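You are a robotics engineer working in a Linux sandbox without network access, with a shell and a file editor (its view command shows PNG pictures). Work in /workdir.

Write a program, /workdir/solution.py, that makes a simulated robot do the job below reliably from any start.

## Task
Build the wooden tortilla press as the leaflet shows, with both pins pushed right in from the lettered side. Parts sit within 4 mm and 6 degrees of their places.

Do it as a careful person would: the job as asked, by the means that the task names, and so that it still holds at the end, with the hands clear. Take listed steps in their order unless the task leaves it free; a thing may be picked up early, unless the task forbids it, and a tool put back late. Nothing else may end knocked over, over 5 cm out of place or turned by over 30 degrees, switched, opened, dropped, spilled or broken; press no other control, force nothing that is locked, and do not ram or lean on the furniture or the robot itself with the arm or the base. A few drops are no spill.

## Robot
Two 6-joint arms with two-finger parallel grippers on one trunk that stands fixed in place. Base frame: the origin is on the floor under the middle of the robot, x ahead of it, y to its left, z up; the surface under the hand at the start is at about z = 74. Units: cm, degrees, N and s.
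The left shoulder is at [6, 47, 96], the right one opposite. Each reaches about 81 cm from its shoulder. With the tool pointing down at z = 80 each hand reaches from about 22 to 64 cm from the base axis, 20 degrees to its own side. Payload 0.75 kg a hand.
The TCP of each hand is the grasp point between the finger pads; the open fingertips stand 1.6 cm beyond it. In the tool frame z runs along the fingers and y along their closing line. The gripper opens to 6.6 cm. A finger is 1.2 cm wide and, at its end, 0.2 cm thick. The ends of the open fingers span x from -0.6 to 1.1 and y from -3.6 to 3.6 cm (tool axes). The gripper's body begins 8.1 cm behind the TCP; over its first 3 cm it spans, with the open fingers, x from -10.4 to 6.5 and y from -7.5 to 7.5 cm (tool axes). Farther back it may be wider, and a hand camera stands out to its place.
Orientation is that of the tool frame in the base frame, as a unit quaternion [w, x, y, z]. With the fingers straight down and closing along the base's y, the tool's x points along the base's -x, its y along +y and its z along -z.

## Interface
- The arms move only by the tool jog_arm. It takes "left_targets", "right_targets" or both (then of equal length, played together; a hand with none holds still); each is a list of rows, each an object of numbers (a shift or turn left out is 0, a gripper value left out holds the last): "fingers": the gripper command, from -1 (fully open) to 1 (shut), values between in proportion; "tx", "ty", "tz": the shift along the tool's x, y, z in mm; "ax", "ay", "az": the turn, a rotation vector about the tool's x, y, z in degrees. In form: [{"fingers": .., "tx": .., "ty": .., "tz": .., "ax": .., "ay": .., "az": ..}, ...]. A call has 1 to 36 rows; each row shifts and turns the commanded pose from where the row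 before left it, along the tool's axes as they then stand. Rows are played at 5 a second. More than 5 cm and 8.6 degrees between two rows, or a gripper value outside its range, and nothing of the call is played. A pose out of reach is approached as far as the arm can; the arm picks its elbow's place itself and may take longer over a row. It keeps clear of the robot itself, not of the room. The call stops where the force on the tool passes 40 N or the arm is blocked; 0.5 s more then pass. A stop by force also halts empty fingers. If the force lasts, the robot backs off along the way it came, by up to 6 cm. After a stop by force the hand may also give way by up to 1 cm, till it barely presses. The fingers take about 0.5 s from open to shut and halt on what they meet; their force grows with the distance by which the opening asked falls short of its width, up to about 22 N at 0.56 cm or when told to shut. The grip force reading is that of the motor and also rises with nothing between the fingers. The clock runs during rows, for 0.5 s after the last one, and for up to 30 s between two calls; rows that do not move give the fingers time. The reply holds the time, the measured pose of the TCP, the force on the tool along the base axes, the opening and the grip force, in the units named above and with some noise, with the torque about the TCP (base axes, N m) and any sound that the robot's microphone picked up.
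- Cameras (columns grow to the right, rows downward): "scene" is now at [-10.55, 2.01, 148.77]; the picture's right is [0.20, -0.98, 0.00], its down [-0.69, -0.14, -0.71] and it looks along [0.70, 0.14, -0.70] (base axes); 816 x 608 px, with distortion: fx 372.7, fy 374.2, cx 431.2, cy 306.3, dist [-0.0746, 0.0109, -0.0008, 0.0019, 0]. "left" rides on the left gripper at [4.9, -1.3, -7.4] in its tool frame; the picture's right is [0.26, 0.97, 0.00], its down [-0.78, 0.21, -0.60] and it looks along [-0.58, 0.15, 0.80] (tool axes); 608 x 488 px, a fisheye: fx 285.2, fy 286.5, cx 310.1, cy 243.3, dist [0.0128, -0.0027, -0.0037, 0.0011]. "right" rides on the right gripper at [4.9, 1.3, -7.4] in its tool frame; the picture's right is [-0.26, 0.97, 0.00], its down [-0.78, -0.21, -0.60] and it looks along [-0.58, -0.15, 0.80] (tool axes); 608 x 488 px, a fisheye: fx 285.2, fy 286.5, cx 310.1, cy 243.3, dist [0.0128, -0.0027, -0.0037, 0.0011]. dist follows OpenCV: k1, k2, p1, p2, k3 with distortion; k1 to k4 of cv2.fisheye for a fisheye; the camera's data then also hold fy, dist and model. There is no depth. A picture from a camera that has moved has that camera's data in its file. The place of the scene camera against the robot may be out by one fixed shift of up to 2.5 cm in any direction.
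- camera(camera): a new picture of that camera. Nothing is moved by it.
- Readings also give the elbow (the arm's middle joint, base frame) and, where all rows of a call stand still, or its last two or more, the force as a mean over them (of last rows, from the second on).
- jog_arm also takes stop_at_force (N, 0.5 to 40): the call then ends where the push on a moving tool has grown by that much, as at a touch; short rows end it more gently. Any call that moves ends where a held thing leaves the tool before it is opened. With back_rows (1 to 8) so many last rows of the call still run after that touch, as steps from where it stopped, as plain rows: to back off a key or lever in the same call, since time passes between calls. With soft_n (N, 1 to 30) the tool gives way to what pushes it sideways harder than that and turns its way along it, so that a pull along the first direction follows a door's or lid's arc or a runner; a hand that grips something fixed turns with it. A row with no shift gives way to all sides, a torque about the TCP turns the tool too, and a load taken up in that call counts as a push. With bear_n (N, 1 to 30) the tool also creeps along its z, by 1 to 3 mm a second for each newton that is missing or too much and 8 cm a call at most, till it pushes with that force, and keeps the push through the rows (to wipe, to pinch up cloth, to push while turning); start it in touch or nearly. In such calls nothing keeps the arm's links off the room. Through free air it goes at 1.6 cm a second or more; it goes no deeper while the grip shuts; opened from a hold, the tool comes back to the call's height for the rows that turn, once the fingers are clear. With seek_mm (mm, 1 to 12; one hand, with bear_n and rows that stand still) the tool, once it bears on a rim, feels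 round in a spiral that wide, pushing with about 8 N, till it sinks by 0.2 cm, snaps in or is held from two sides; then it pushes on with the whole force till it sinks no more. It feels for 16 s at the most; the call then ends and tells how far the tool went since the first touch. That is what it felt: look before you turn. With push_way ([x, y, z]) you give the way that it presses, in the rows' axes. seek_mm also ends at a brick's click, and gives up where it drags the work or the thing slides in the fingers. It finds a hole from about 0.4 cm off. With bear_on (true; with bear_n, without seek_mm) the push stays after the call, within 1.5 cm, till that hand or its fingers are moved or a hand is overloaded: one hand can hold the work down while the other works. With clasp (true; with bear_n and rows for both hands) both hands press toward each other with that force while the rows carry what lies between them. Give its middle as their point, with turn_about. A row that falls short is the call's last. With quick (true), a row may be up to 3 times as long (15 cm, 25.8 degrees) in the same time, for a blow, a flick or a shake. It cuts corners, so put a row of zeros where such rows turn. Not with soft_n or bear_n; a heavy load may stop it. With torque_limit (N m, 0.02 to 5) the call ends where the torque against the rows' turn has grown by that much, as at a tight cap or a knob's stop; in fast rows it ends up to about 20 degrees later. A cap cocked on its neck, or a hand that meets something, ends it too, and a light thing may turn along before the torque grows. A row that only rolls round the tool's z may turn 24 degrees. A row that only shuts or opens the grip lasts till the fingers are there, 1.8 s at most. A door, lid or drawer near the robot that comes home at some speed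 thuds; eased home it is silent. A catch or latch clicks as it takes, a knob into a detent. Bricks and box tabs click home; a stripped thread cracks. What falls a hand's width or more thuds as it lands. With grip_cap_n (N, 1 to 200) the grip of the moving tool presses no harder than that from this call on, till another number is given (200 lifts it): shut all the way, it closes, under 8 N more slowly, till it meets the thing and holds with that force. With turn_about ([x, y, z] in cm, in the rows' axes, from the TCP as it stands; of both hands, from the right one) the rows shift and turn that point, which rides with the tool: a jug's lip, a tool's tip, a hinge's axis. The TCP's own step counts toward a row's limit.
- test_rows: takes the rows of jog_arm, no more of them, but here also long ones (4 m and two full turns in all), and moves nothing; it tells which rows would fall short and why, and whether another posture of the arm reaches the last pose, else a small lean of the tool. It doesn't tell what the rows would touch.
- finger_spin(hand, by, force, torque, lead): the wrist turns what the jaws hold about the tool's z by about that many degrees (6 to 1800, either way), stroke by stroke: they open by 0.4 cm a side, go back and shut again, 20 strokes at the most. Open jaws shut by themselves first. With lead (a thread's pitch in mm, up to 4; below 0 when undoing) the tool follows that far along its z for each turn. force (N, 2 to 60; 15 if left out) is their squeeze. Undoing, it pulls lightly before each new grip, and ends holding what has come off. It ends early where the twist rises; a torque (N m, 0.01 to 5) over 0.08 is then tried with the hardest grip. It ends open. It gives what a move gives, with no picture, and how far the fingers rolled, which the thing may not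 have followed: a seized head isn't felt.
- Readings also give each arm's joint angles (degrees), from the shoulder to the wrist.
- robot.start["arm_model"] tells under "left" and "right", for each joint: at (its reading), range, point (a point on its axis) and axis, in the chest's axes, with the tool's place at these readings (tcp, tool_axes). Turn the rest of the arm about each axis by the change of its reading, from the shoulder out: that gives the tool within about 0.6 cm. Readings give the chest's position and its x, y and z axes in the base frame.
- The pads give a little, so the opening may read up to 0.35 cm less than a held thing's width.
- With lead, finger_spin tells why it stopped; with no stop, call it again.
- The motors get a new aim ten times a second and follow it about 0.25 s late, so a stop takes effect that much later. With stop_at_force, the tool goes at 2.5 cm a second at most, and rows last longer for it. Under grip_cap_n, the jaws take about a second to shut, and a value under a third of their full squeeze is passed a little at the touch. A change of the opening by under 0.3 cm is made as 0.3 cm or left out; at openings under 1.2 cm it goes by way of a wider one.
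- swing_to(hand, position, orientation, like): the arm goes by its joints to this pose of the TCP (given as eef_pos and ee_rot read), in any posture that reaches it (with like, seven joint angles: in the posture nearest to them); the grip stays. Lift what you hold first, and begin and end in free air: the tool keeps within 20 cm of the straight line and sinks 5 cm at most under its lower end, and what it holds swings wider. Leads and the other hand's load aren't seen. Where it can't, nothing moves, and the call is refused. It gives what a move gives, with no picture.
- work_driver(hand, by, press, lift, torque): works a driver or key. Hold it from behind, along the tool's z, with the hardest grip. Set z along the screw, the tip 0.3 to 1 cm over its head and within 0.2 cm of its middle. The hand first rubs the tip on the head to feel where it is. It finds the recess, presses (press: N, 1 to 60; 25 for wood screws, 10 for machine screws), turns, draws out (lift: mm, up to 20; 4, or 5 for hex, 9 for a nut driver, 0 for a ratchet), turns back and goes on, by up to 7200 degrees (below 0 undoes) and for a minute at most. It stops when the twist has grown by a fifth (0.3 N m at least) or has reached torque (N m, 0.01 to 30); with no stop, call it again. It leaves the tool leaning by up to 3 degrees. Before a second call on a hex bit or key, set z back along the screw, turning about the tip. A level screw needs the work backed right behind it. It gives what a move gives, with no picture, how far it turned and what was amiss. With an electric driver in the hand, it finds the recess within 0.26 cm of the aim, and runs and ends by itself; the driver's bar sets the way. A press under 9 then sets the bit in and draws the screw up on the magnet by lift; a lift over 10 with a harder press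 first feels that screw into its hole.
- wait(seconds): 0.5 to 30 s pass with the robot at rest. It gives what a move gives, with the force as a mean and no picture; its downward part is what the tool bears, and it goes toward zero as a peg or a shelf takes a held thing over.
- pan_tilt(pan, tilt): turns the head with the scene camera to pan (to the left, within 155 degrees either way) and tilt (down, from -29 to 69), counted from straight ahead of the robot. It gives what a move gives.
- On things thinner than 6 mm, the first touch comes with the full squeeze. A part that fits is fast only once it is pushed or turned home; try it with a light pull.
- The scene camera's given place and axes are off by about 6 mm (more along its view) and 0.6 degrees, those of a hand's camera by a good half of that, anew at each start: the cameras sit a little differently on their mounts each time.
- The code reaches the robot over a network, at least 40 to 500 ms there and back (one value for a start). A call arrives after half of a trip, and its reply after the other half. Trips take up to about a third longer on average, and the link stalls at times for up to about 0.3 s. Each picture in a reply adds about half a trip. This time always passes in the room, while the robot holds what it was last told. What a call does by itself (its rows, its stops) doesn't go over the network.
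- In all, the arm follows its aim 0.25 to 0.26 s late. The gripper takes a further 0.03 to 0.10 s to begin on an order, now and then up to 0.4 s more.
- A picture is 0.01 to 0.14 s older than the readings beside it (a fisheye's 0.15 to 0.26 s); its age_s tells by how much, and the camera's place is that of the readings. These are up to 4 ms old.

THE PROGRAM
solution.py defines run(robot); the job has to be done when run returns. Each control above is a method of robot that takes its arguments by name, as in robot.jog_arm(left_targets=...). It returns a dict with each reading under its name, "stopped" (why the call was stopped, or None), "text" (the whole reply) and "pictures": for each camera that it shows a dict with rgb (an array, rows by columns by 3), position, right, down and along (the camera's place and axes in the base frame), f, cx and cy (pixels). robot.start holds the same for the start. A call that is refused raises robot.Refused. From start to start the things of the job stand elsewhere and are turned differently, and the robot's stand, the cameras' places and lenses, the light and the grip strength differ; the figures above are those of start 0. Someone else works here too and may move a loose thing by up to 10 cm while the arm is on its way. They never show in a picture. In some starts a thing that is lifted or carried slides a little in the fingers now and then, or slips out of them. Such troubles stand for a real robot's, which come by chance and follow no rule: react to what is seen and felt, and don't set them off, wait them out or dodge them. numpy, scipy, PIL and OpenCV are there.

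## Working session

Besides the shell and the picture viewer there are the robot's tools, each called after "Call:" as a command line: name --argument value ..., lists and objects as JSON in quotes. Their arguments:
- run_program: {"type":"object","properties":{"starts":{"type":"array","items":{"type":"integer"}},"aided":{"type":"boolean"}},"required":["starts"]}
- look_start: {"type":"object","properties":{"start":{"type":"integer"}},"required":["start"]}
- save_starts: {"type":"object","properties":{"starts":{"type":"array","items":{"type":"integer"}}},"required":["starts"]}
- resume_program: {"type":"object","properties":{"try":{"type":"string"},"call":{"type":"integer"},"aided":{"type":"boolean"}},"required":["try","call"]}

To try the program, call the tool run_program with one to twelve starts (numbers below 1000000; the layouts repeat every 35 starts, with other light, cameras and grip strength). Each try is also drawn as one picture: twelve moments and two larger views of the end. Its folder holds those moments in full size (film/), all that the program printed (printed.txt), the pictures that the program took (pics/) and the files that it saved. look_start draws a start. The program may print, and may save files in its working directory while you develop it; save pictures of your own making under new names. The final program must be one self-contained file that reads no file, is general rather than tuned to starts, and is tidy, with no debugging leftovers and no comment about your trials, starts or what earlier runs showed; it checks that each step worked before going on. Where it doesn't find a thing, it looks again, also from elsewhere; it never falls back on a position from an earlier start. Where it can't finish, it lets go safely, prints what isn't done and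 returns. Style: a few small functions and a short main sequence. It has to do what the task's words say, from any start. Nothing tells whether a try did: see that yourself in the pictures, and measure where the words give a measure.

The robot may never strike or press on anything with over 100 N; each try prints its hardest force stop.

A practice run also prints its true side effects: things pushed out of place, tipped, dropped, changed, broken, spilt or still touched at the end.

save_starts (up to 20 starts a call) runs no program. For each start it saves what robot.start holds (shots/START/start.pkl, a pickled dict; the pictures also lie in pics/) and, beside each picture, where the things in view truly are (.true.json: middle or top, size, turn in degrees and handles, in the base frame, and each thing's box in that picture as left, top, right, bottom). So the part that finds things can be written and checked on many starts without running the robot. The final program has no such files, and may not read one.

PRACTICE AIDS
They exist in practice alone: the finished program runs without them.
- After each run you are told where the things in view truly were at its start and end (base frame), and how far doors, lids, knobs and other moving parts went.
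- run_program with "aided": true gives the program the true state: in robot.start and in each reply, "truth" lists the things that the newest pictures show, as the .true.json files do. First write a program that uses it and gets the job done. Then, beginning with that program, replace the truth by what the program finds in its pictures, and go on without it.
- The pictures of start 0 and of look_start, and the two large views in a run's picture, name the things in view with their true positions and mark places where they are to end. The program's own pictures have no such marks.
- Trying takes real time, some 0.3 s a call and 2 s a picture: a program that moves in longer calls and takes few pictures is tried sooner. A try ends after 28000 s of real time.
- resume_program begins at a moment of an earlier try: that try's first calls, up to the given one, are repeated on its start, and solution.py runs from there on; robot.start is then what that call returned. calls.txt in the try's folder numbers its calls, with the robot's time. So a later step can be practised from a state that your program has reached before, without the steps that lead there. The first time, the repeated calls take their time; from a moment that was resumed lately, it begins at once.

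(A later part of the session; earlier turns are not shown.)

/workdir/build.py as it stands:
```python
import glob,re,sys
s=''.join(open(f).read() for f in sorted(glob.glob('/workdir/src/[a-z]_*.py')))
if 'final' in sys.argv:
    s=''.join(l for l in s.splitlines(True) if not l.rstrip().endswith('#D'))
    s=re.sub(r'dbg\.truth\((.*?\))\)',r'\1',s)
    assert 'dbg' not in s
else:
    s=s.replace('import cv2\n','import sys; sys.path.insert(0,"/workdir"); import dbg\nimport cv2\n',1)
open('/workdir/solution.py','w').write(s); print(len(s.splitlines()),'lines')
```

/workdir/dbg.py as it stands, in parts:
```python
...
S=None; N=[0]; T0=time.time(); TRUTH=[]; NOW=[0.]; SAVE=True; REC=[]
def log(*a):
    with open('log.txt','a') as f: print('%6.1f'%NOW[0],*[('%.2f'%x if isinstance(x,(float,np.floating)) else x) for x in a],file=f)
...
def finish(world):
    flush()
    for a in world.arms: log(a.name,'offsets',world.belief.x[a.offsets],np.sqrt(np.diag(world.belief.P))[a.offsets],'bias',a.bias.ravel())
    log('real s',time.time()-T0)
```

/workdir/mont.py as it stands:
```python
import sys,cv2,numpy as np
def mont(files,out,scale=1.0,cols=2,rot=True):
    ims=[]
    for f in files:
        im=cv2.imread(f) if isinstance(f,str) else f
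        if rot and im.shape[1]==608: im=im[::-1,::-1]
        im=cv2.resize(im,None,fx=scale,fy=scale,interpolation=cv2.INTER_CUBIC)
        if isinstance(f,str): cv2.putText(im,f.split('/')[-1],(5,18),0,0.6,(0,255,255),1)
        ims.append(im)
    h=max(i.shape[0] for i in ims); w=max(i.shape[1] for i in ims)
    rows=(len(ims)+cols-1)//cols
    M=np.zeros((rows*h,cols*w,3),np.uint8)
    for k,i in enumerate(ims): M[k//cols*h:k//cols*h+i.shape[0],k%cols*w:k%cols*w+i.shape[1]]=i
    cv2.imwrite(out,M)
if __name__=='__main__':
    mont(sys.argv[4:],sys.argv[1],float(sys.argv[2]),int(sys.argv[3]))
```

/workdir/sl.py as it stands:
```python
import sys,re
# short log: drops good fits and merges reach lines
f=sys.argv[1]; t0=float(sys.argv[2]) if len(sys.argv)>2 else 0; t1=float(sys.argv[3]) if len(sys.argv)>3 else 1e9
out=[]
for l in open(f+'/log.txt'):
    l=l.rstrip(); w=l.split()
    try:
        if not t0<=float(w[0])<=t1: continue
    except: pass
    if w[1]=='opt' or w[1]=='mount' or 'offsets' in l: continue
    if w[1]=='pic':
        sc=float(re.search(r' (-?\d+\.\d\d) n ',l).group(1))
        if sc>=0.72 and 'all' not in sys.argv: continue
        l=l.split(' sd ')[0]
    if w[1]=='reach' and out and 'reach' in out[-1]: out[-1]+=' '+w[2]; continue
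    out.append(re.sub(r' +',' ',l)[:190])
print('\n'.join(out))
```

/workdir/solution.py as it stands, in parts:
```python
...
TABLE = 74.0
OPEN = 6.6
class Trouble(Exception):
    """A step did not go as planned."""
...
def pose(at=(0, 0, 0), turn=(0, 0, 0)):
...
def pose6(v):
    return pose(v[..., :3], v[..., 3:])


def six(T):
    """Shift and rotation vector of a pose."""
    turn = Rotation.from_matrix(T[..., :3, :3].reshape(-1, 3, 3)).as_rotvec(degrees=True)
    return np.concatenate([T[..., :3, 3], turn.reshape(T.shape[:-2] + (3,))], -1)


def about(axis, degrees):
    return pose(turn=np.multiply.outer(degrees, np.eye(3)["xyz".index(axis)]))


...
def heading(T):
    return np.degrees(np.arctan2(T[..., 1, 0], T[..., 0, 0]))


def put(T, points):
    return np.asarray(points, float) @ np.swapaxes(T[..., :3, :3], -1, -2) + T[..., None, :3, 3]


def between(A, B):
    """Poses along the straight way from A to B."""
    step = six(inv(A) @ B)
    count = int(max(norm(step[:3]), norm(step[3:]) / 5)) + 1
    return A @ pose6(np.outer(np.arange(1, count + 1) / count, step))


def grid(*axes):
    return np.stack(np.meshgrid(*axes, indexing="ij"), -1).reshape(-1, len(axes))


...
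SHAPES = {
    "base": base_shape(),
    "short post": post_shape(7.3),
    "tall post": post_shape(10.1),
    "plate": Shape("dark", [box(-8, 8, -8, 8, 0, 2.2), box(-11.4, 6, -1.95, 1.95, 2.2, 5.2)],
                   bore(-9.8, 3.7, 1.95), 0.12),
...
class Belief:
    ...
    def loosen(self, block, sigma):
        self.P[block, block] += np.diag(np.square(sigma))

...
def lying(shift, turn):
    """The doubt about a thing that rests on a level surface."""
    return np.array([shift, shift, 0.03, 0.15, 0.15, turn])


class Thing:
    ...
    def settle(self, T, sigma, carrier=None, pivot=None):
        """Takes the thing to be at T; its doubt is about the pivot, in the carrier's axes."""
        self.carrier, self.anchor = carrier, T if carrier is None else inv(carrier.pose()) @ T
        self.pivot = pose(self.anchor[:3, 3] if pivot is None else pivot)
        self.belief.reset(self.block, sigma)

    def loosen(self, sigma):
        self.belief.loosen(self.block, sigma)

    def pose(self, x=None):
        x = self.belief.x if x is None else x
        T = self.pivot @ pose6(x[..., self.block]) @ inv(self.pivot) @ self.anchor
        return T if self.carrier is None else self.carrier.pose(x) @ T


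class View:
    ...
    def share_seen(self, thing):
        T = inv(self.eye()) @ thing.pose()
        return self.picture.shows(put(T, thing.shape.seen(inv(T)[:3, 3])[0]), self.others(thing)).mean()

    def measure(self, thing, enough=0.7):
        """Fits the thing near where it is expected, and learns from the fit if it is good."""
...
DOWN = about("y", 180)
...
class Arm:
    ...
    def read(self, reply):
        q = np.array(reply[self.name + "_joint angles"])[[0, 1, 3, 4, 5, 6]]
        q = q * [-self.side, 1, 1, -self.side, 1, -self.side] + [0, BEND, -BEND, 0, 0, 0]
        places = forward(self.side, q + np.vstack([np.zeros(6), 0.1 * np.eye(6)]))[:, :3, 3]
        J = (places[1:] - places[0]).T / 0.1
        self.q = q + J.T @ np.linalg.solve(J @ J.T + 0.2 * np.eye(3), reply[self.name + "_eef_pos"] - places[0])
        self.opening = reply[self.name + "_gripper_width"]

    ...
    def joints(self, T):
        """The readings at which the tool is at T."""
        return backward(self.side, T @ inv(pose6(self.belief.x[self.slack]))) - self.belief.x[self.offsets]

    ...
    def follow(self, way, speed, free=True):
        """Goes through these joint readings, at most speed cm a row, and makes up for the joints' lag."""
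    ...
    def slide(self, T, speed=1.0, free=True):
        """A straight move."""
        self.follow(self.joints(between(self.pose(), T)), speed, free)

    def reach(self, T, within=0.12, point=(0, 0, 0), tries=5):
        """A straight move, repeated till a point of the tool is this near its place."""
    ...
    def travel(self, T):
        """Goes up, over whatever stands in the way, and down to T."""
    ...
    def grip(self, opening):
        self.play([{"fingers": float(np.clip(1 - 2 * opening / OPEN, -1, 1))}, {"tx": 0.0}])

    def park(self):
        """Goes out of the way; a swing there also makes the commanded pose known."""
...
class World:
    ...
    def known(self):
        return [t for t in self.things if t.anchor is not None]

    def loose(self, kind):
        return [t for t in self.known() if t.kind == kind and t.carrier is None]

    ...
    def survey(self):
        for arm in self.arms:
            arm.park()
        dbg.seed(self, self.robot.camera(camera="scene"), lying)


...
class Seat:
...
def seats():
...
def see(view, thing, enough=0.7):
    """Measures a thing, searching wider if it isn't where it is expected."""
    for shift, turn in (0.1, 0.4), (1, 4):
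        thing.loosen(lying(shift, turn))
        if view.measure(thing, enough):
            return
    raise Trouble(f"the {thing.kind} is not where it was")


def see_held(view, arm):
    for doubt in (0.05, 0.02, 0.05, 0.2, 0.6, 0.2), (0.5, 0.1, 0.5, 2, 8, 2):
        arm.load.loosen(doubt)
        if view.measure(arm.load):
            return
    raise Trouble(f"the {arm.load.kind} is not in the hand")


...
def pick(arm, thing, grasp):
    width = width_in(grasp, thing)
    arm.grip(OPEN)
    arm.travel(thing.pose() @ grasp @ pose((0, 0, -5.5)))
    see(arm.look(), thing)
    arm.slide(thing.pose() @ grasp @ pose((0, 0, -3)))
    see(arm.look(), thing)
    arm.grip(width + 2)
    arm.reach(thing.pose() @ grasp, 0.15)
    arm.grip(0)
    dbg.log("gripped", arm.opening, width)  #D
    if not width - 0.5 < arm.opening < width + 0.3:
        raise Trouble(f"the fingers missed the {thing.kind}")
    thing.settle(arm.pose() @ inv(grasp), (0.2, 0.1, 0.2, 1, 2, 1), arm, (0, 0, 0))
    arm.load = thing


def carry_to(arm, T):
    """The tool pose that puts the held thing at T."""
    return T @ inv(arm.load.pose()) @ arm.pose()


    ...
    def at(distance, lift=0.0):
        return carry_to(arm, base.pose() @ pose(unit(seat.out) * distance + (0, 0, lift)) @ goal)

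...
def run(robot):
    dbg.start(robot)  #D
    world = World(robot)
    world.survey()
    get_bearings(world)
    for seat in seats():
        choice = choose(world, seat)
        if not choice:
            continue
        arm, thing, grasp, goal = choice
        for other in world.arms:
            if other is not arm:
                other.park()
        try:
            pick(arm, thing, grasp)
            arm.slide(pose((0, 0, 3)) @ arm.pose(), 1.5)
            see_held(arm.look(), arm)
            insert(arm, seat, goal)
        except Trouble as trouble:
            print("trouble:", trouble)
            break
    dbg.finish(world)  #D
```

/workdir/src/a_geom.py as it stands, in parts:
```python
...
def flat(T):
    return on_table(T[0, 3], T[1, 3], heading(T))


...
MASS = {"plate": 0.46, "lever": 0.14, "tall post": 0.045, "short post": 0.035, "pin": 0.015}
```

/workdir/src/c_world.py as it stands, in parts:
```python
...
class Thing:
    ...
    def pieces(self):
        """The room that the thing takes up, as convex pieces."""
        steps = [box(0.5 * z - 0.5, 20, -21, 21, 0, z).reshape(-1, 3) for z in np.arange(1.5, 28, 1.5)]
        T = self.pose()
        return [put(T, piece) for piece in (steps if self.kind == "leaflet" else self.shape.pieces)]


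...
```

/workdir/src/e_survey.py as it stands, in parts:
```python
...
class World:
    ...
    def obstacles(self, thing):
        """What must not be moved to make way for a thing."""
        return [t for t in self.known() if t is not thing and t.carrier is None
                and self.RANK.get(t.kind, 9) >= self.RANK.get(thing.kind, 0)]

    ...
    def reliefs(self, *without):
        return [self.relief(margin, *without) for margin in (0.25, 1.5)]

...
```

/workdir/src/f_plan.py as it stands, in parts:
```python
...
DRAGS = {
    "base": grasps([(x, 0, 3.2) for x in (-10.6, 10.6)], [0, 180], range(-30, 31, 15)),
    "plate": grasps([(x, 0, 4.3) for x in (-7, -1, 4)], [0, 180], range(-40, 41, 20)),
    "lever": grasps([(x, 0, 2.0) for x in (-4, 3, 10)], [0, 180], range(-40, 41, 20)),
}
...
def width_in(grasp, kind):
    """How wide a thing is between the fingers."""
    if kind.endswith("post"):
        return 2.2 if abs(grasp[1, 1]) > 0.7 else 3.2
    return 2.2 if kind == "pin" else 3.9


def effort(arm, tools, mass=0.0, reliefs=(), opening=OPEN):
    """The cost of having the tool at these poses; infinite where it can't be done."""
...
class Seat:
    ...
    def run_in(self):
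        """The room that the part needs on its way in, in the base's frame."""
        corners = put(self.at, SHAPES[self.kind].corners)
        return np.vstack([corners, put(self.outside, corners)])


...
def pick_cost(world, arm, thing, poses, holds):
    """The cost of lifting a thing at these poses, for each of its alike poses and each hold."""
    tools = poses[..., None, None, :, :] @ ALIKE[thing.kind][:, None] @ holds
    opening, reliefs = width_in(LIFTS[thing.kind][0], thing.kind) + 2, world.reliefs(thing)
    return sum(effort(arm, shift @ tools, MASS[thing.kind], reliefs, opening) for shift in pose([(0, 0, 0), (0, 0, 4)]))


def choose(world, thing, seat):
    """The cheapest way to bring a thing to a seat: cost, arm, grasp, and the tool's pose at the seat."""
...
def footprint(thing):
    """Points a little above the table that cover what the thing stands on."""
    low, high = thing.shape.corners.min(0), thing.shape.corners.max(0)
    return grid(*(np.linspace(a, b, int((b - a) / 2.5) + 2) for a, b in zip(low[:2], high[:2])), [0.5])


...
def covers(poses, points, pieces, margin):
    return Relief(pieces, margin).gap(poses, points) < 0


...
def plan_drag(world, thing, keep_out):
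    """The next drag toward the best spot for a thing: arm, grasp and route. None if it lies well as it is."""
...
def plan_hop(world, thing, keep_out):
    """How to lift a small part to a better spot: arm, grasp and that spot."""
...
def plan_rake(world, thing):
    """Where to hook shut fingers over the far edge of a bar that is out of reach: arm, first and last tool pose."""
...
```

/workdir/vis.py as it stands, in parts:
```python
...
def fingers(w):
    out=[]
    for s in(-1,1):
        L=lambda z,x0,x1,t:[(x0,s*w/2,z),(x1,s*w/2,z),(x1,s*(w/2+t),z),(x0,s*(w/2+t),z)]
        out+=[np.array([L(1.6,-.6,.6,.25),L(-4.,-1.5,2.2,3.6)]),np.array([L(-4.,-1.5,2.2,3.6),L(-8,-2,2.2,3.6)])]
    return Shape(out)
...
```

```bash
cd /workdir; sed -i 's/width_in(LIFTS\[thing.kind\]\[0\], thing.kind)/width_in(LIFTS[thing.kind][-1], thing.kind)/; s/and the tool.s pose at the seat/and its pose in the seat/' src/f_plan.py
cat > src/g_job.py <<'E'


# ---------------------------------------------------------------- looking

def see(view, thing, enough=0.7):
    """Measures a thing, searching wider if it isn't where it is expected."""
    for shift, turn in (0.1, 0.4), (1, 4):
        thing.loosen(lying(shift, turn))
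        if view.measure(thing, enough):
            return
    raise Trouble(f"the {thing.kind} is not where it was")


def see_held(view, arm):
    for doubt in (0.04, 0.02, 0.04, 0.2, 0.5, 0.2), (0.5, 0.1, 0.5, 2, 8, 2):
        arm.load.loosen(doubt)
        if view.measure(arm.load, 0.62):
            return
    raise Trouble(f"the {arm.load.kind} is not in the hand")


def see_press(view, first=()):
    """Measures the base and these parts of it, as far as they show."""
    base = view.world.base
    for shift, turn in (0.1, 0.4), (1, 4):
        base.loosen(lying(shift, turn))
        if sum(view.measure(thing, 0.65) for thing in (base, *first) if view.share_seen(thing) > 0.15):
            return
    raise Trouble("the base is not where it was")


def look_from(arm, target, azimuth):
    """A view of a point from as near to that side as the arm manages."""
    turn, lean, back = grid(np.arange(-180, 180, 15), np.arange(-30, 31, 15), [10, 15, 20]).T
    tools = pose(target) @ about("z", turn) @ pose(np.c_[-back, 0 * back, 0 * back + 15]) @ about("y", lean) @ DOWN
    cost = effort(arm, tools, 0, arm.world.reliefs()) + 2 * (1 - np.cos(np.radians(turn + 180 - azimuth)))
    cost += 0.05 * abs(lean + 1.5 * back - 15)
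    if not np.isfinite(cost.min()):
        return None
    arm.grip(OPEN)
    arm.travel(tools[cost.argmin()])
    return arm.look()


def get_bearings(world):
    """Each hand looks at the base and round it from two sides, which also tells its arm's errors."""
    for arm in world.arms:
        for azimuth in 180, 90 * arm.side:
            view = look_from(arm, world.base.pose()[:3, 3], azimuth)
            if view:
                see(view, world.base)
                for thing in world.known():
                    if thing.kind not in ("base", "leaflet") and view.share_seen(thing) > 0.7:
                        view.measure(thing)
        arm.park()


# ---------------------------------------------------------------- handling

def clear_for(arm):
    for other in arm.world.arms:
        if other is not arm:
            other.park()


def take_hold(arm, thing, grasp):
    width = width_in(grasp, thing.kind)
    clear_for(arm)
    arm.grip(OPEN)
    arm.travel(pose((0, 0, 6)) @ thing.pose() @ grasp)
    see(arm.look(), thing)
    arm.slide(pose((0, 0, 3.5)) @ thing.pose() @ grasp)
    see(arm.look(), thing, 0.62)
    arm.grip(width + (1.4 if thing.kind == "base" else 2))
    arm.reach(pose((0, 0, 3.2)) @ thing.pose() @ grasp, 0.2)
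    arm.reach(thing.pose() @ grasp, 0.15, tries=3)
    arm.grip(0)
    dbg.log("gripped", thing.kind, arm.opening, width)  #D
    if not width - 0.5 < arm.opening < width + 0.3:
        raise Trouble(f"the fingers missed the {thing.kind}")


def pick(arm, thing, grasp, lift=3.5):
    take_hold(arm, thing, grasp)
    thing.settle(thing.pose(), (0.2, 0.15, 0.2, 1, 2, 1.5), arm, (0, 0, 0))
    arm.load, arm.mass = thing, MASS[thing.kind] * (lift > 0)
    if lift:
        arm.slide(pose((0, 0, lift)) @ arm.pose(), 1.2)
    see_held(arm.look(), arm)


def release(arm):
    arm.grip(min(arm.opening + 1.2, OPEN))
    arm.slide(pose((0, 0, 4.5)) @ arm.pose(), 1.2)


def let_go(arm, carrier=None):
    """Hands the weight over to what is below, opens and withdraws."""
    if arm.mass > 0.1:
        arm.mass = 0
        arm.slide(arm.pose(), free=False)
    thing, arm.load, arm.mass = arm.load, None, 0
    thing.settle(thing.pose(), (0.15, 0.15, 0.15, 1.5, 1.5, 1.5), carrier)
    release(arm)


def carry_to(arm, T):
    """The tool pose that puts the held thing at T."""
    return T @ inv(arm.load.pose()) @ arm.pose()


def set_down(arm, spot):
    thing = arm.load
    arm.travel(carry_to(arm, pose((0, 0, 2.5)) @ spot))
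    see_held(arm.look(), arm)
    arm.reach(carry_to(arm, pose((0, 0, 1)) @ spot), 0.2)
    arm.slide(carry_to(arm, pose((0, 0, -0.2)) @ spot), 0.4, False)
    let_go(arm)
    thing.settle(spot, lying(0.3, 2))
    see(arm.look(), thing)


def drag(arm, thing, grasp, route):
    """Slides a thing along a route, a stretch at a time, while it follows the hand."""
    take_hold(arm, thing, grasp)
    steps = np.vstack([six(inv(route[0]) @ a) if i == 0 else six(inv(a) @ b) for i, (a, b) in
                       enumerate(zip([route[0], *route], route))])
    route = np.array([T @ pose6((after - step) / 4) for T, step, after in zip(route[1:-1], steps[1:], steps[2:])]
                     + [route[-1]])
    for start in range(0, len(route), 4):
        stretch = [arm.pose(), *(pose((0, 0, 0.15)) @ route[start:start + 4] @ grasp)]
        arm.follow(arm.joints(np.vstack([between(a, b) for a, b in zip(stretch, stretch[1:])])), 1.0, False)
        thing.settle(flat(arm.pose() @ inv(grasp)), lying(0.4, 4), pivot=arm.pose()[:3, 3] * (1, 1, 0) + (0, 0, TABLE))
        see(arm.look(), thing, 0.6)
        slip = six(inv(thing.pose() @ grasp) @ arm.pose())
        dbg.log("  slip", slip)  #D
        if norm(slip[:3]) > 1.5 or norm(slip[3:]) > 12:
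            break
    arm.slide(thing.pose() @ grasp, free=False)
    release(arm)
    thing.settle(flat(thing.pose()), lying(0.5, 2))
    see(arm.look(), thing)


def rake(world, thing):
    """Pulls a bar nearer with shut fingers."""
    arm, first, last = plan_rake(world, thing)
    before = thing.pose()
    clear_for(arm)
    arm.travel(pose((0, 0, 5)) @ first)
    arm.grip(OPEN)
    see(arm.look(), thing)
    arm.grip(0)
    first, last = thing.pose() @ inv(before) @ np.array([first, last])
    arm.reach(pose((0, 0, 2)) @ first, 0.3)
    arm.slide(first, 0.5, False)
    arm.slide(last, 0.7, False)
    arm.slide(pose((0, 0, 5)) @ arm.pose())
    arm.grip(OPEN)
    thing.settle(pose(0.4 * (last - first)[:3, 3]) @ thing.pose(), lying(2, 15))
    see(arm.look(), thing)


def make_room(world, room, *without):
    """Clears away the lighter parts that stand in these convex pieces."""
    lighter = [t for t in world.loose() if t not in without and t not in world.obstacles(without[0])]
    blocking = [t for t in lighter if covers(t.pose(), footprint(t), room, 1.25)]
    for thing in sorted(blocking, key=lambda t: world.RANK[t.kind]):
        relocate(world, thing, room)
    return bool(blocking)


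def relocate(world, thing, keep_out=()):
    """Brings a thing to a spot that suits the steps to come, outside the keep-out pieces."""
    keep_out = list(keep_out)
    if thing.kind not in DRAGS:
        arm, grasp, spot = plan_hop(world, thing, keep_out)
        dbg.log("hop", thing.kind, arm.name, thing.pose()[:2, 3], spot[:2, 3])  #D
        pick(arm, thing, grasp)
        return set_down(arm, spot)
    for _ in range(10):
        plan = plan_drag(world, thing, keep_out)
        if plan is None:
            return
        arm, grasp, route = plan
        if arm is None:
            dbg.log("rake", thing.kind)  #D
            rake(world, thing)
        elif not make_room(world, [put(T, thing.shape.corners) for T in route], thing):
            dbg.log("drag", thing.kind, arm.name, six(grasp @ DOWN), *[np.r_[T[:2, 3], heading(T)] for T in route[[0, -1]]], len(route))  #D
            drag(arm, thing, grasp, route)
    raise Trouble(f"the {thing.kind} did not get to a good place")


# ---------------------------------------------------------------- putting a part in

class Insertion:
    """A held part on its way into its seat."""

    def __init__(self, arm, seat, goal):
        self.arm, self.seat, self.goal, self.base = arm, seat, goal, arm.world.base
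        near = [s for s in arm.world.seats[:4] if s.part and "post" not in seat.kind
                and (seat.kind == "plate" or s.at[0, 3] * (1 if seat.kind == "lever" else seat.at[0, 3]) > 0)]
        self.posts = [s.part for s in near]
        self.guides = near[1:2] if seat.kind == "pin" else near[:2]
        self.nose = np.array({"plate": (-9.8, 0, 3.7), "lever": (11.35, 0, 1.3), "pin": (9, 0, 0)}.get(seat.kind, (0, 0, 0.8)))

    def target(self, distance, nudge=0):
        """Where the part should be at this distance from home, in line with the holes of the posts as they stand."""
        shift = distance * self.seat.out + nudge
        for seat in self.guides:
            hole = [(0, 0, SHAPES[seat.kind].corners[:, 2].max() - 2)]
            off = put(inv(self.base.pose()) @ seat.part.pose(), hole)[0] - put(seat.at, hole)[0]
            shift = shift + off * (1, 1, 0) / len(self.guides)
        return self.base.pose() @ pose(shift + (0, 0, 0.1 * ("post" in self.seat.kind))) @ self.goal

    def miss(self):
        """How far the part's nose still is from home, and how far beside its way."""
        off = (put(self.arm.load.pose(), [self.nose]) - put(self.target(0), [self.nose]))[0] @ self.base.pose()[:3, :3]
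        return off @ self.seat.out, norm(np.cross(off, self.seat.out))

    def look(self):
        view = self.arm.look()
        see_held(view, self.arm)
        for post in self.posts:
            post.loosen((0.03, 0.02, 0.005, 0.1, 0.1, 0.1))
        see_press(view, self.posts)
        dbg.state(self)  #D

    def line_up(self, distance):
        for attempt in range(6):
            ahead, beside = self.miss()
            if attempt and beside < 0.06 + 0.01 * attempt and distance - 0.25 < ahead < distance + 0.6:
                return
            nose = put(inv(self.arm.pose()) @ self.arm.load.pose(), [self.nose])[0]
            self.arm.reach(carry_to(self.arm, self.target(np.clip(ahead, distance, distance + 0.3))), 0.07, nose, 3)
            self.look()

    def advance(self, distance):
        """Moves the part on, and tells how far it fell short."""
        self.arm.slide(carry_to(self.arm, self.target(distance)), 0.5, False)
        self.look()
        return self.miss()[0] - distance

    def pass_gate(self, gate):
        """Lines the part up before an opening and moves it in; backs off and tries again where it catches."""
        for _ in range(7):
            self.line_up(gate + 0.45)
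            if self.advance(gate - 0.9) < 0.55:
                return
            dbg.log("  CAUGHT", self.seat.name, gate)  #D
            self.advance(gate + 0.8)
        raise Trouble(f"{self.seat.name} does not go in")

    def push_home(self):
        self.advance(1.2)
        for beyond in 0.1, 0.25, 0.4, 0.6:
            if self.advance(-beyond) - beyond < 0.12:
                return


def assemble(world, seat):
    """Fetches the handiest part for a seat and puts it in."""
    room = [put(world.base.pose(), seat.run_in())] if "post" in seat.kind else []
    thing = min(world.loose(seat.kind), key=lambda t: choose(world, t, seat)[0] - 2 * covers(t.pose(), footprint(t), room, 1.25))
    make_room(world, room, world.base, thing)
    if thing.kind in DRAGS or not np.isfinite(choose(world, thing, seat)[0]):
        relocate(world, thing)
    cost, arm, grasp, goal = choose(world, thing, seat)
    dbg.log("choose", seat.name, cost, arm.name, thing.pose()[:3, 3], six(grasp @ DOWN), six(goal))  #D
    if not np.isfinite(cost):
        raise Trouble(f"{seat.name} is out of reach")
    pick(arm, thing, grasp)
    insertion = Insertion(arm, seat, goal)
    arm.travel(carry_to(arm, insertion.target(seat.gates[0] + 1.6)))
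    insertion.look()
    for gate in seat.gates:
        insertion.pass_gate(gate)
    insertion.push_home()
    let_go(arm, world.base)
    seat.part = thing
    see_press(arm.look(), [thing])
    dbg.seated(world, seat, goal)  #D


def run(robot):
    dbg.start(robot)  #D
    world = dbg.restore(robot)  #D
    if not world:  #D
        world = World(robot)
        world.survey()
        get_bearings(world)
    try:
        if not any(seat.part for seat in world.seats):
            dbg.checkpoint(world)  #D
            relocate(world, world.base)
            world.site = world.base.pose()
        for seat in world.seats:
            if not seat.part:
                dbg.checkpoint(world)  #D
                assemble(world, seat)
        for arm in world.arms:
            arm.park()
    except Trouble as trouble:
        print("trouble:", trouble)
        dbg.log("TROUBLE", trouble)  #D
    dbg.finish(world)  #D
E
cat >> dbg.py <<'E'
def followed(arm,last,free):
    e=arm.q-last
    if abs(e).max()>1.2 or np.linalg.norm(arm.force)>28: log('    lag',arm.name,e,'F',arm.force,'q',np.round(arm.q))
def state(ins):
    B=ins.base.pose(); a,b=ins.miss(); e=S.six(np.linalg.inv(ins.target(0))@ins.arm.load.pose())
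    off=(S.put(ins.arm.load.pose(),[ins.nose])-S.put(ins.target(0),[ins.nose]))[0]@B[:3,:3]
    log('    at',off,np.round(e[3:],1),'base',np.r_[B[:2,3],S.heading(B)])
def seated(world,seat,goal):
    B=np.linalg.inv(world.base.pose()); T=B@seat.part.pose()
    log('SEATED',seat.name,T[:3,3]-goal[:3,3],np.round(S.six(np.linalg.inv(goal)@T)[3:],1))
def checkpoint(world):
    r=world.robot; world.robot=None
    for a in world.arms: a.robot=None
    def plain(o):
        return {k:v for k,v in o.__dict__.items() if k not in('belief','world','shape','carrier','load','part','tools','cost','robot')}
    obj=world.things+world.arms
    st=dict(x=world.belief.x,P=world.belief.P,things=[plain(t) for t in world.things],arms=[plain(a) for a in world.arms],
        carriers=[None if t.carrier is None else obj.index(t.carrier) for t in world.things],parts=[None if s.part is None else obj.index(s.part) for s in world.seats],
        world={k:v for k,v in world.__dict__.items() if isinstance(v,(np.ndarray,float,int))})
    world.robot=r
    for a in world.arms: a.robot=r
    q=np.round(np.r_[world.arms[0].q,world.arms[1].q],2)
    os.makedirs('/workdir/tmp/ck',exist_ok=True); pickle.dump(st,open('/workdir/tmp/ck/%s_%.1f.pkl'%(os.getcwd().split('start')[-1],NOW[0]),'wb')); log('CHECKPOINT')
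def restore(robot):
    import glob
    t=robot.start['time']
    if t<1: return None
    fs=glob.glob('/workdir/tmp/ck/%s_*.pkl'%os.getcwd().split('start')[-1]); f=min(fs,key=lambda f:abs(float(f[:-4].split('_')[-1])-t)); st=pickle.load(open(f,'rb'))
    NOW[0]=t; log('restored',f)
    st0=robot.start; r=robot.wait(seconds=0.5); r['pictures']={c:robot.camera(camera=c)['pictures'][c] for c in('left','right')}
    class Shim:
        start=r
    w=S.World(Shim); w.robot=robot; obj=w.things+w.arms
    for o,d in zip(obj,st['things']+st['arms']): o.__dict__.update(d)
    for a in w.arms: a.robot=robot; a.read(r)
    for t,c in zip(w.things,st['carriers']): t.carrier=None if c is None else obj[c]
    for s,p in zip(w.seats,st['parts']): s.part=None if p is None else obj[p]
    w.belief.x,w.belief.P=st['x'],st['P']; w.__dict__.update(st['world'])
    return w
E
python3 build.py
cat > t22.py <<'E'
# offline planner test: vision always succeeds, things follow the plan
import solution as S, dbg, lib0, numpy as np, os, time, sys, t16
dbg.S=S
class F(t16.Fake):
    def camera(s,camera): return dict(truth=s.tr,pictures=s.start['pictures'])
def drag(arm,thing,grasp,route): thing.settle(route[-1],np.zeros(6)); OUT.append('D:%s/%s(%.0f,%.0f,%.0f)'%(thing.kind,arm.name[0],*route[-1][:2,3],S.heading(route[-1])))
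def pick(arm,thing,grasp): arm.load=thing
def set_down(arm,spot): OUT.append('H:%s/%s(%.0f,%.0f)'%(arm.load.kind[0],arm.name[0],*spot[:2,3])); arm.load.settle(spot,np.zeros(6)); arm.load=None
def rake(world,thing):
    arm,a,b=S.plan_rake(world,thing); T=thing.pose(); p=(np.linalg.inv(T)@a@S.pose((.4,0,1.58)))[:3,3]; d=T[:3,:3].T@(b-a)[:3,3]; dy=np.sign(d[1])*max(abs(d[1])-1,0); c=7.5**2
    k=dy/(c+p[0]**2); thing.settle(T@S.pose((0,k*c,0),(0,0,np.degrees(k*p[0]))),np.zeros(6)); OUT.append('R:'+thing.kind)
S.drag,S.pick,S.set_down,S.rake=drag,pick,set_down,rake
for n in map(int,sys.argv[1:]):
    f=F(n); os.chdir('tmp'); open('log.txt','w'); t=time.time(); w=S.World(f); w.survey(); OUT=[]; cs=[]
    try:
        S.relocate(w,w.base); w.site=w.base.pose()
        for seat in w.seats:
            room=[S.put(w.base.pose(),seat.run_in())] if 'post' in seat.kind else []
            th=min(w.loose(seat.kind),key=lambda t:S.choose(w,t,seat)[0]-2*S.covers(t.pose(),S.footprint(t),room,1.25))
            S.make_room(w,room,w.base,th)
            if th.kind in S.DRAGS or not np.isfinite(S.choose(w,th,seat)[0]): S.relocate(w,th)
            c,arm,g,goal=S.choose(w,th,seat); cs.append('%.1f%s'%(c,arm.name[0])); th.settle(w.base.pose()@goal,np.zeros(6),w.base); seat.part=th
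    except S.Trouble as e: OUT.append('TROUBLE '+str(e))
    print(n,'edge',w.table[0,0],'%.0fs'%(time.time()-t),*OUT,'|',*cs,flush=True); os.chdir('..')
E
OMP_NUM_THREADS=1 python3 t22.py 1 4
```

```text
1258 lines
1 edge 20 12s H:t/r(26,-9) H:s/l(44,25) D:base/r(38,1,-85) D:plate/l(53,26,-68) D:lever/r(56,-30,113) | 0.0l 0.0l 0.0r 0.0r 0.5l 0.7r 0.1r 0.5r
4 edge 20 12s D:lever/r(59,-18,-117) D:base/l(47,3,-76) H:t/l(32,1) | 0.1l 0.4l 1.0r 0.0r 1.6l 0.9l 1.9r 0.5r
```

```bash
cd /workdir; (OMP_NUM_THREADS=1 python3 t22.py 0 2 3 5 6 7 8 9 10 11 12 13 14 15 16 17 > tmp/p1.txt 2>&1 &  OMP_NUM_THREADS=1 python3 t22.py 18 19 20 21 22 23 24 25 26 27 28 29 30 31 32 33 34 > tmp/p2.txt 2>&1; wait); cat tmp/p1.txt tmp/p2.txt
```

```text
0 edge 26 11s H:t/l(31,22) H:t/r(30,-22) D:base/l(35,1,69) D:lever/r(55,-29,161) | 0.3l 2.1l 0.0l 2.0r 0.8l 0.6r 0.0r 2.6r
2 edge 27 8s H:s/l(54,17) D:base/l(39,3,-85) | 0.0l 0.0l 0.0r 0.0r 0.9l 0.9r 0.4r 0.5r
3 edge 32 9s H:s/l(39,26) H:t/r(38,-25) D:base/r(40,1,-69) R:lever D:lever/r(56,-18,-125) | 0.0l 0.0l 0.0r 0.0r 0.8l 0.6r 0.1r 0.5r
5 edge 25 8s D:base/l(38,3,-88) R:lever D:lever/r(59,-29,-129) | 0.0l 0.0l 0.0r 0.0r 0.7l 0.8r 0.1r 0.5r
6 edge 31 9s H:s/l(37,26) D:base/r(38,-3,-90) D:plate/l(51,29,58) | 0.0l 0.0l 0.0r 0.0r 1.3l 0.6r 0.4r 0.5r
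7 edge 23 11s H:s/l(33,24) D:base/r(38,-2,-87) D:plate/l(52,27,-65) | 0.0l 0.0l 0.0r 0.0r 1.1l 0.6r 0.0r 0.5r
8 edge 30 11s D:base/l(53,-0,-176) H:s/l(36,24) D:base/r(39,2,-86) D:lever/r(58,-27,-119) | 0.0l 0.0l 0.0r 0.0r 0.5l 0.8r 0.0r 0.5r
9 edge 24 12s H:t/l(30,22) H:s/l(52,29) D:base/l(36,4,0) R:lever D:lever/r(49,-24,-101) | 0.0l 0.0l 0.1l 1.3r 0.2l 0.5r 0.3r 0.6r
10 edge 31 9s D:base/r(38,3,-89) D:plate/l(53,31,-87) R:lever D:lever/r(56,-48,57) | 0.0l 0.0l 0.0r 0.0r 0.3l 0.8r 0.1r 0.5r
11 edge 30 13s H:t/r(53,-26) D:base/l(39,3,-79) D:plate/l(54,36,53) R:lever D:lever/r(54,-31,105) | 0.0l 0.0l 0.0r 0.0r 0.3l 0.8r 0.1r 0.5r
12 edge 30 2s H:t/r(34,-14) TROUBLE the short post can't be moved to a better place |
13 edge 30 7s D:base/r(39,-1,-39) D:lever/r(62,-35,146) | 0.0l 0.0l 1.1r 0.0r 1.0l 0.5r 0.2r 0.5r
14 edge 23 1s TROUBLE there is no good place for the base |
15 edge 27 12s H:t/r(46,-29) D:lever/r(39,-33,-92) D:base/l(38,2,-85) | 0.0l 0.0l 0.0r 0.0r 0.6l 0.8r 0.1r 0.5r
16 edge 24 12s H:t/r(33,-20) D:base/l(39,2,-82) H:t/l(30,-19) R:lever D:lever/r(55,-37,73) | 0.0l 0.0l 0.0r 0.0r 0.9l 0.8r 0.1r 0.5r
17 edge 30 12s H:s/l(36,26) D:plate/l(58,37,19) D:base/l(37,2,-92) R:lever | 0.0l 0.0l 0.0r 0.0r 0.4l 0.8r 0.2r 0.5r
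18 edge 38 11s D:base/l(50,8,-145) H:t/r(42,-32) H:t/r(59,-12) D:base/r(46,4,-85) D:plate/l(53,34,-91) D:lever/r(65,-37,-140) | 0.0l 0.0l 0.2r 0.3r 1.5l 1.3r 1.1r 0.5r
19 edge 25 8s H:t/r(35,-22) H:t/r(29,-17) D:base/r(40,0,-82) TROUBLE the lever is out of reach | 0.0l 0.0l 0.0r 0.0r 0.8l 0.7r
20 edge 24 9s H:s/l(31,31) D:base/l(37,6,-93) | 0.0l 0.0l 1.1r 1.6r 0.0l 1.2r 0.2r 0.5r
21 edge 30 13s D:base/l(38,4,-88) D:plate/l(60,16,-165) R:plate D:plate/l(60,15,-145) R:plate D:plate/l(59,17,-178) R:plate D:plate/l(59,15,-179) R:lever D:lever/r(54,-32,91) | 0.0l 1.3l 0.0r 0.7r infl 0.9r 0.1r 0.5r
22 edge 25 13s H:t/r(40,-24) D:base/l(39,5,-93) D:plate/l(49,38,-157) D:lever/r(49,-40,-3) | 0.0l 0.0l 0.0r 0.2r 0.2l 1.1r 0.2r 0.5r
23 edge 27 11s H:t/r(52,-24) H:s/l(48,20) H:t/r(45,-20) D:base/l(38,3,-89) D:plate/l(52,35,-54) | 0.0l 0.0l 0.0r 0.0r 0.3l 0.9r 0.2r 0.5r
24 edge 33 1s TROUBLE there is no good place for the base |
25 edge 31 8s D:base/r(38,-3,-87) D:plate/l(54,26,28) R:lever | 0.0l 0.0l 0.0r 3.2r 1.2l 0.6r 1.2r 0.5r
26 edge 26 13s H:t/r(29,-22) D:plate/l(51,28,-99) D:base/r(38,1,-91) D:lever/r(57,-36,-65) | 0.0l 0.0l 0.0r 0.0r 0.6l 0.8r 0.1r 0.5r
27 edge 29 9s H:t/l(35,31) D:base/l(38,7,-85) | 0.0l 0.3l 0.0r 0.2l 0.0l 1.1r 0.5r 0.6r
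28 edge 24 2s TROUBLE there is no good place for the base |
29 edge 28 10s H:t/r(32,-21) H:s/l(38,24) D:base/r(39,1,-86) D:plate/l(46,33,-176) | 0.0l 0.0l 0.0r 0.0r 0.6l 0.8r 0.8r 0.5r
30 edge 23 9s H:t/r(36,-24) D:base/l(37,4,-90) | 0.0l 0.0l 0.0r 0.0r 0.1l 0.9r 0.2r 0.5r
31 edge 23 13s H:s/l(27,20) D:base/l(39,4,-91) D:plate/l(56,32,-41) R:lever D:lever/r(50,-33,59) | 0.0l 0.0l 0.0r 0.0r 0.2l 0.9r 0.1r 0.5r
32 edge 27 11s H:t/r(48,-22) H:s/l(34,23) D:base/l(39,1,-79) D:lever/r(54,-43,152) | 0.0l 2.7l 0.0r 0.0r 1.0l 0.7r 0.0r 0.5r
33 edge 27 9s H:s/l(33,34) H:t/r(32,-14) D:base/l(39,7,-82) | 0.0l 0.0l 0.1r 0.0r 0.7l 1.1r 0.7r 0.5r
34 edge 26 11s H:t/r(39,-19) H:t/r(30,-21) D:base/l(38,4,-99) R:lever D:lever/r(60,-24,-118) | 0.0l 0.0l 0.0r 0.0r 0.3l 1.1r 0.2r 0.6r
```

Call:
run_program --starts '[5,7]' --aided true

```text
start 5: the program ran to its end; ended at 284 s after 158 calls; force stops 0; side effects: press plate is still touched; press plate does not stay where it was left; picture: runs/013_start5/film.png
truly, at the start (base frame, cm): wooden press base middle [43.7, 1.0, 75.4], turned -88.0 degrees; short wooden post middle [30.9, 32.9, 77.6], turned 137.0 degrees; short wooden post middle [34.9, 18.5, 77.6], turned 88.0 degrees; tall wooden post middle [31.5, -20.9, 79.0], turned 98.0 degrees; tall wooden post middle [50.3, -32.8, 79.0], turned 143.0 degrees; wooden press plate middle [51.7, 31.9, 76.6], turned -4.0 degrees; wooden press lever middle [62.9, -6.5, 75.3], turned -78.0 degrees; wooden pin middle [50.0, -17.2, 76.2], turned -83.0 degrees; wooden pin middle [50.7, -23.6, 76.2], turned -83.0 degrees; pin rest middle [50.5, -20.5, 75.0], turned -83.0 degrees
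truly, at the end (base frame, cm): wooden press base middle [38.1, 3.1, 75.4], turned -86.0 degrees; short wooden post middle [40.5, 13.2, 78.8], turned 94.0 degrees; short wooden post middle [34.2, 12.7, 78.8], turned -86.0 degrees; tall wooden post middle [35.7, -6.9, 80.2], turned 95.0 degrees; tall wooden post middle [42.0, -6.4, 80.2], turned 95.0 degrees; wooden press plate middle [38.2, 4.6, 90.3], turned -86.0 degrees; wooden press lever middle [62.9, -6.5, 75.3], turned -78.0 degrees; wooden pin middle [50.0, -17.2, 76.2], turned -83.0 degrees; wooden pin middle [50.7, -23.6, 76.2], turned -83.0 degrees; pin rest middle [50.5, -20.5, 75.0], turned -83.0 degrees; husk tamale middle [38.0, -78.8, 76.8], turned -90.0 degrees; husk tamale middle [38.0, -86.6, 76.8], turned -90.0 degrees
trouble: the base is not where it was

start 7: the program ran to its end; ended at 388 s after 242 calls; force stops 0; side effects: press plate is still touched; press plate does not stay where it was left; picture: runs/013_start7/film.png
truly, at the start (base frame, cm): wooden press base middle [44.4, -9.9, 75.4], turned 108.0 degrees; short wooden post middle [28.1, 14.9, 77.6], turned -172.0 degrees; short wooden post middle [37.1, 11.9, 77.6], turned -97.0 degrees; tall wooden post middle [36.2, -36.6, 79.0], turned -161.0 degrees; tall wooden post middle [41.8, -42.7, 79.0], turned 110.0 degrees; wooden press plate middle [46.8, 27.2, 76.6], turned -20.0 degrees; wooden press lever middle [59.1, -38.8, 75.3], turned -92.0 degrees; wooden pin middle [48.4, -28.6, 76.2], turned -83.0 degrees; wooden pin middle [49.2, -34.9, 76.2], turned -83.0 degrees; pin rest middle [48.9, -31.8, 75.0], turned -83.0 degrees
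truly, at the end (base frame, cm): wooden press base middle [39.4, -2.4, 75.4], turned -84.0 degrees; short wooden post middle [41.4, 7.7, 78.8], turned -83.0 degrees; short wooden post middle [35.2, 7.0, 78.8], turned -84.0 degrees; tall wooden post middle [37.4, -12.5, 80.2], turned -83.0 degrees; tall wooden post middle [43.6, -11.8, 80.2], turned 96.0 degrees; wooden press plate middle [39.4, -0.7, 90.3], turned -84.0 degrees; wooden press lever middle [59.1, -38.8, 75.3], turned -92.0 degrees; wooden pin middle [48.4, -28.6, 76.2], turned -83.0 degrees; wooden pin middle [49.2, -34.9, 76.2], turned -83.0 degrees; pin rest middle [48.9, -31.8, 75.0], turned -83.0 degrees
trouble: the base is not where it was
```

```bash
cd /workdir; python3 sl.py runs/013_start7 0 255 | cut -c1-150; python3 sl.py runs/013_start7 335 500| cut -c1-150;  ls runs/013_start7/d | tail -4; ls runs/013_start5/d | tail -4
```

```text
 0.0 left mount 0.90 [ 0.02 -0.17 0.02 -0.06 0.01 0.08]
 0.0 right mount 0.90 [ 0.13 0.1 -0.01 0.04 0. -0.02]
 42.8 CHECKPOINT
 42.8 plan base here inf best 1.67 onward 3.04
 42.8 hop short post left [37.15 11.96] [33.15 23.96]
 55.0 reach 0.29 0.26 0.17 0.13
 60.2 gripped short post 2.14 2.20
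 73.2 reach 0.16
 78.5 plan base here inf best 1.68 onward 2.95
 78.5 drag base right [-10.21 0. 3.1 0. 15. 0. ] [ 44.52 -9.97 108.58] [ 38.52 -1.97 -86.42] 14
 96.2 reach 0.26 0.15 0.11
 100.5 gripped base 3.77 3.90
 108.1 lag right [ 0.9 0.17 0.17 -0.11 -0.21 -1.87] F [ 2.4 4.8 -8.7] q [50. 51. 78. -1. 67. 2.]
 108.1 slip [-0.13 0. 0.19 -0.37 -0.55 1.35]
 115.9 lag right [ 0.23 0.01 0.39 -0.57 -0.45 -2.51] F [-2.6 -5.3 -1.1] q [54. 55. 69. 15. 64. 58.]
 115.9 slip [-0.09 0.02 0.17 -0.67 -1.05 1.39]
 125.2 lag right [-0.61 0.26 0.33 -0.48 0.29 -2.51] F [ -6.3 -12.3 -0.9] q [ 57. 70. 41. 13. 62. 123.]
 125.2 slip [-0.09 0.03 0.16 -0.69 -0.94 1.44]
 129.0 lag right [-0.47 0.55 -0.48 -0.38 0.91 -2.25] F [ -9.2 -16. 0.8] q [ 57. 79. 21. 9. 69. 142.]
 129.0 slip [-0.08 0.02 0.18 -0.67 -1.01 1.31]
 130.4 lag right [ 0.01 0.62 -1.26 -0.59 0.49 1.74] F [ 4.8 7.1 -5.8] q [ 56. 79. 21. 10. 69. 141.]
 134.3 plan base here 2.32 best 1.79 onward 2.32
 134.3 CHECKPOINT
 134.3 choose short post 1 0.00 left [28.43 15.01 73.95] [ 0.4 0. 6.2 0. -0. 0. ] [-9.8 3.15 1.2 0. 0. 0. ]
 155.5 reach 0.12 0.17 0.18 0.10
 160.7 gripped short post 2.14 2.20
 168.0 at [-5.75 0.1 -0.04] [0.1 0.5 0.1] base [ 39.56 -2.41 -83.39]
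 169.6 reach 0.06
 169.6 at [-4.58 0.07 -0.04] [ 0.2 0.1 -0.6] base [ 39.57 -2.43 -83.38]
 170.8 reach 0.07 0.07
 171.9 at [-4.49 0. 0.01] [ 0.1 -0. -0.2] base [ 39.57 -2.43 -83.32]
 174.2 at [-3.14 0.04 -0.13] [-0.4 0.1 0.1] base [ 39.57 -2.44 -83.3 ]
 176.6 at [-1.34 0.03 -0.11] [-0.3 0. -0.3] base [ 39.58 -2.44 -83.19]
 178.8 at [-0.18 -0. -0.05] [-0.6 -0.2 0.6] base [ 39.58 -2.44 -83.2 ]
 180.3 at [-0.05 0.03 -0.08] [0.1 0.3 0.3] base [ 39.59 -2.44 -83.18]
 184.1 SEATED short post 1 [-0.24 -0.13 -0.05] [-1.7 1.6 0.6]
 184.1 CHECKPOINT
 184.1 choose short post 2 0.00 left [33.29 23.92 73.99] [ 0.4 0. 6.2 0. -0. 0. ] [-9.8 -3.15 1.2 0. 0. 0. ]
 196.1 reach 0.25 0.07 0.05
 200.3 gripped short post 2.14 2.20
 211.4 at [-5.29 0.02 0.15] [ 0.6 -0.2 -0.1] base [ 39.57 -2.42 -83.26]
 213.0 reach 0.12 0.05
 214.0 at [-4.54 -0.02 0.04] [ 0.5 -0.1 0.1] base [ 39.56 -2.42 -83.34]
 216.6 at [-2.98 -0.02 -0.08] [ 0.1 -0. -0.1] base [ 39.57 -2.42 -83.39]
 219.1 at [-1.46 0. -0.04] [-0.3 0. 0.3] base [ 39.58 -2.44 -83.3 ]
 221.3 at [-0.14 0.02 0.02] [-0.6 0.2 0.2] base [ 39.58 -2.44 -83.28]
 222.8 at [-0.02 0.07 -0.07] [-0.2 0.4 0. ] base [ 39.57 -2.44 -83.17]
 226.4 SEATED short post 2 [-0.25 -0.08 0.05] [-0.7 1.5 1.5]
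 226.4 CHECKPOINT
 226.4 choose tall post 1 0.00 right [ 42.01 -42.97 73.96] [ 0.4 0. 9. 0. -0. 0. ] [ 9.8 3.15 1.2 0. 0. 180. ]
 239.1 pic 37 tall post 0.70 n 162 e [ 0.23 -0.11 -0.09 -0.74 0.32 0.71]
 243.6 reach 0.20 0.15
 246.8 gripped tall post 2.14 2.20
 253.3 at [5.43 0.13 0.23] [-0. -0.4 0.7] base [ 39.59 -2.42 -83.35]
 254.9 reach 0.28
 344.4 reach 0.11 0.17 0.16 0.14
 349.6 gripped plate 3.88 3.90
 356.4 slip [-0.13 -0.07 0.05 -0.32 -0.3 -0.08]
 361.1 plan plate here 1.43 best 1.43 onward 1.43
 361.1 choose plate 1.47 left [52.76 27. 74.01] [ -1.05 0. 4.1 -46.59 0. 173.87] [ 0. 0. 2.8 0. -0. -0. ]
 375.1 reach 0.15 0.18 0.21 0.14
 380.6 gripped plate 3.88 3.90
 387.9 TROUBLE the base is not where it was
 387.9 real s 632.24
070.jpg
071.jpg
072.jpg
073.jpg
045.jpg
046.jpg
047.jpg
048.jpg
```

```bash
cd /workdir; python3 mont.py v/m.png 0.6 2 runs/013_start7/d/073.jpg runs/013_start5/d/048.jpg; tail -6 runs/013_start5/log.txt | cut -c1-200; grep choose runs/013_start5/log.txt | tail -1
```

```text
 267.4       pic 47 plate 0.92 n 181 e [ 0.08 -0.11  0.13  0.32  0.06 -0.16] sd [0.01 0.01 0.01 0.08 0.11 0.05]
 283.5       pic 48 plate 0.91 n 179 e [ 0.01 -0.01  0.    0.03 -0.02 -0.07] sd [0.01 0.01 0.01 0.08 0.1  0.05]
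 283.5 TROUBLE the base is not where it was
 283.5 left offsets [-0.05 -0.71  0.98 -2.76 -3.97 -0.9 ] [0.13 0.18 0.32 0.14 0.21 0.27] bias [ 0.01 -0.07 -0.02  0.17 -0.18  0.14  0.14 -0.12 -0.34  0.13 -0.16 -0.14]
 283.5 right offsets [ 0.56  0.28 -0.27 -3.61  0.63 -3.15] [0.14 0.22 0.37 0.16 0.25 0.29] bias [ 0.02 -0.07 -0.13 -0.13 -0.1  -0.    0.05 -0.04 -0.02  0.02  0.14 -0.19]
 283.5 real s 395.35
 237.4 choose plate 0.65 left [54.08 31.31 74.  ] [ -1.06   0.     4.13 -38.96   0.   175.73] [ 0.  -0.   2.8 -0.   0.  -0. ]
```

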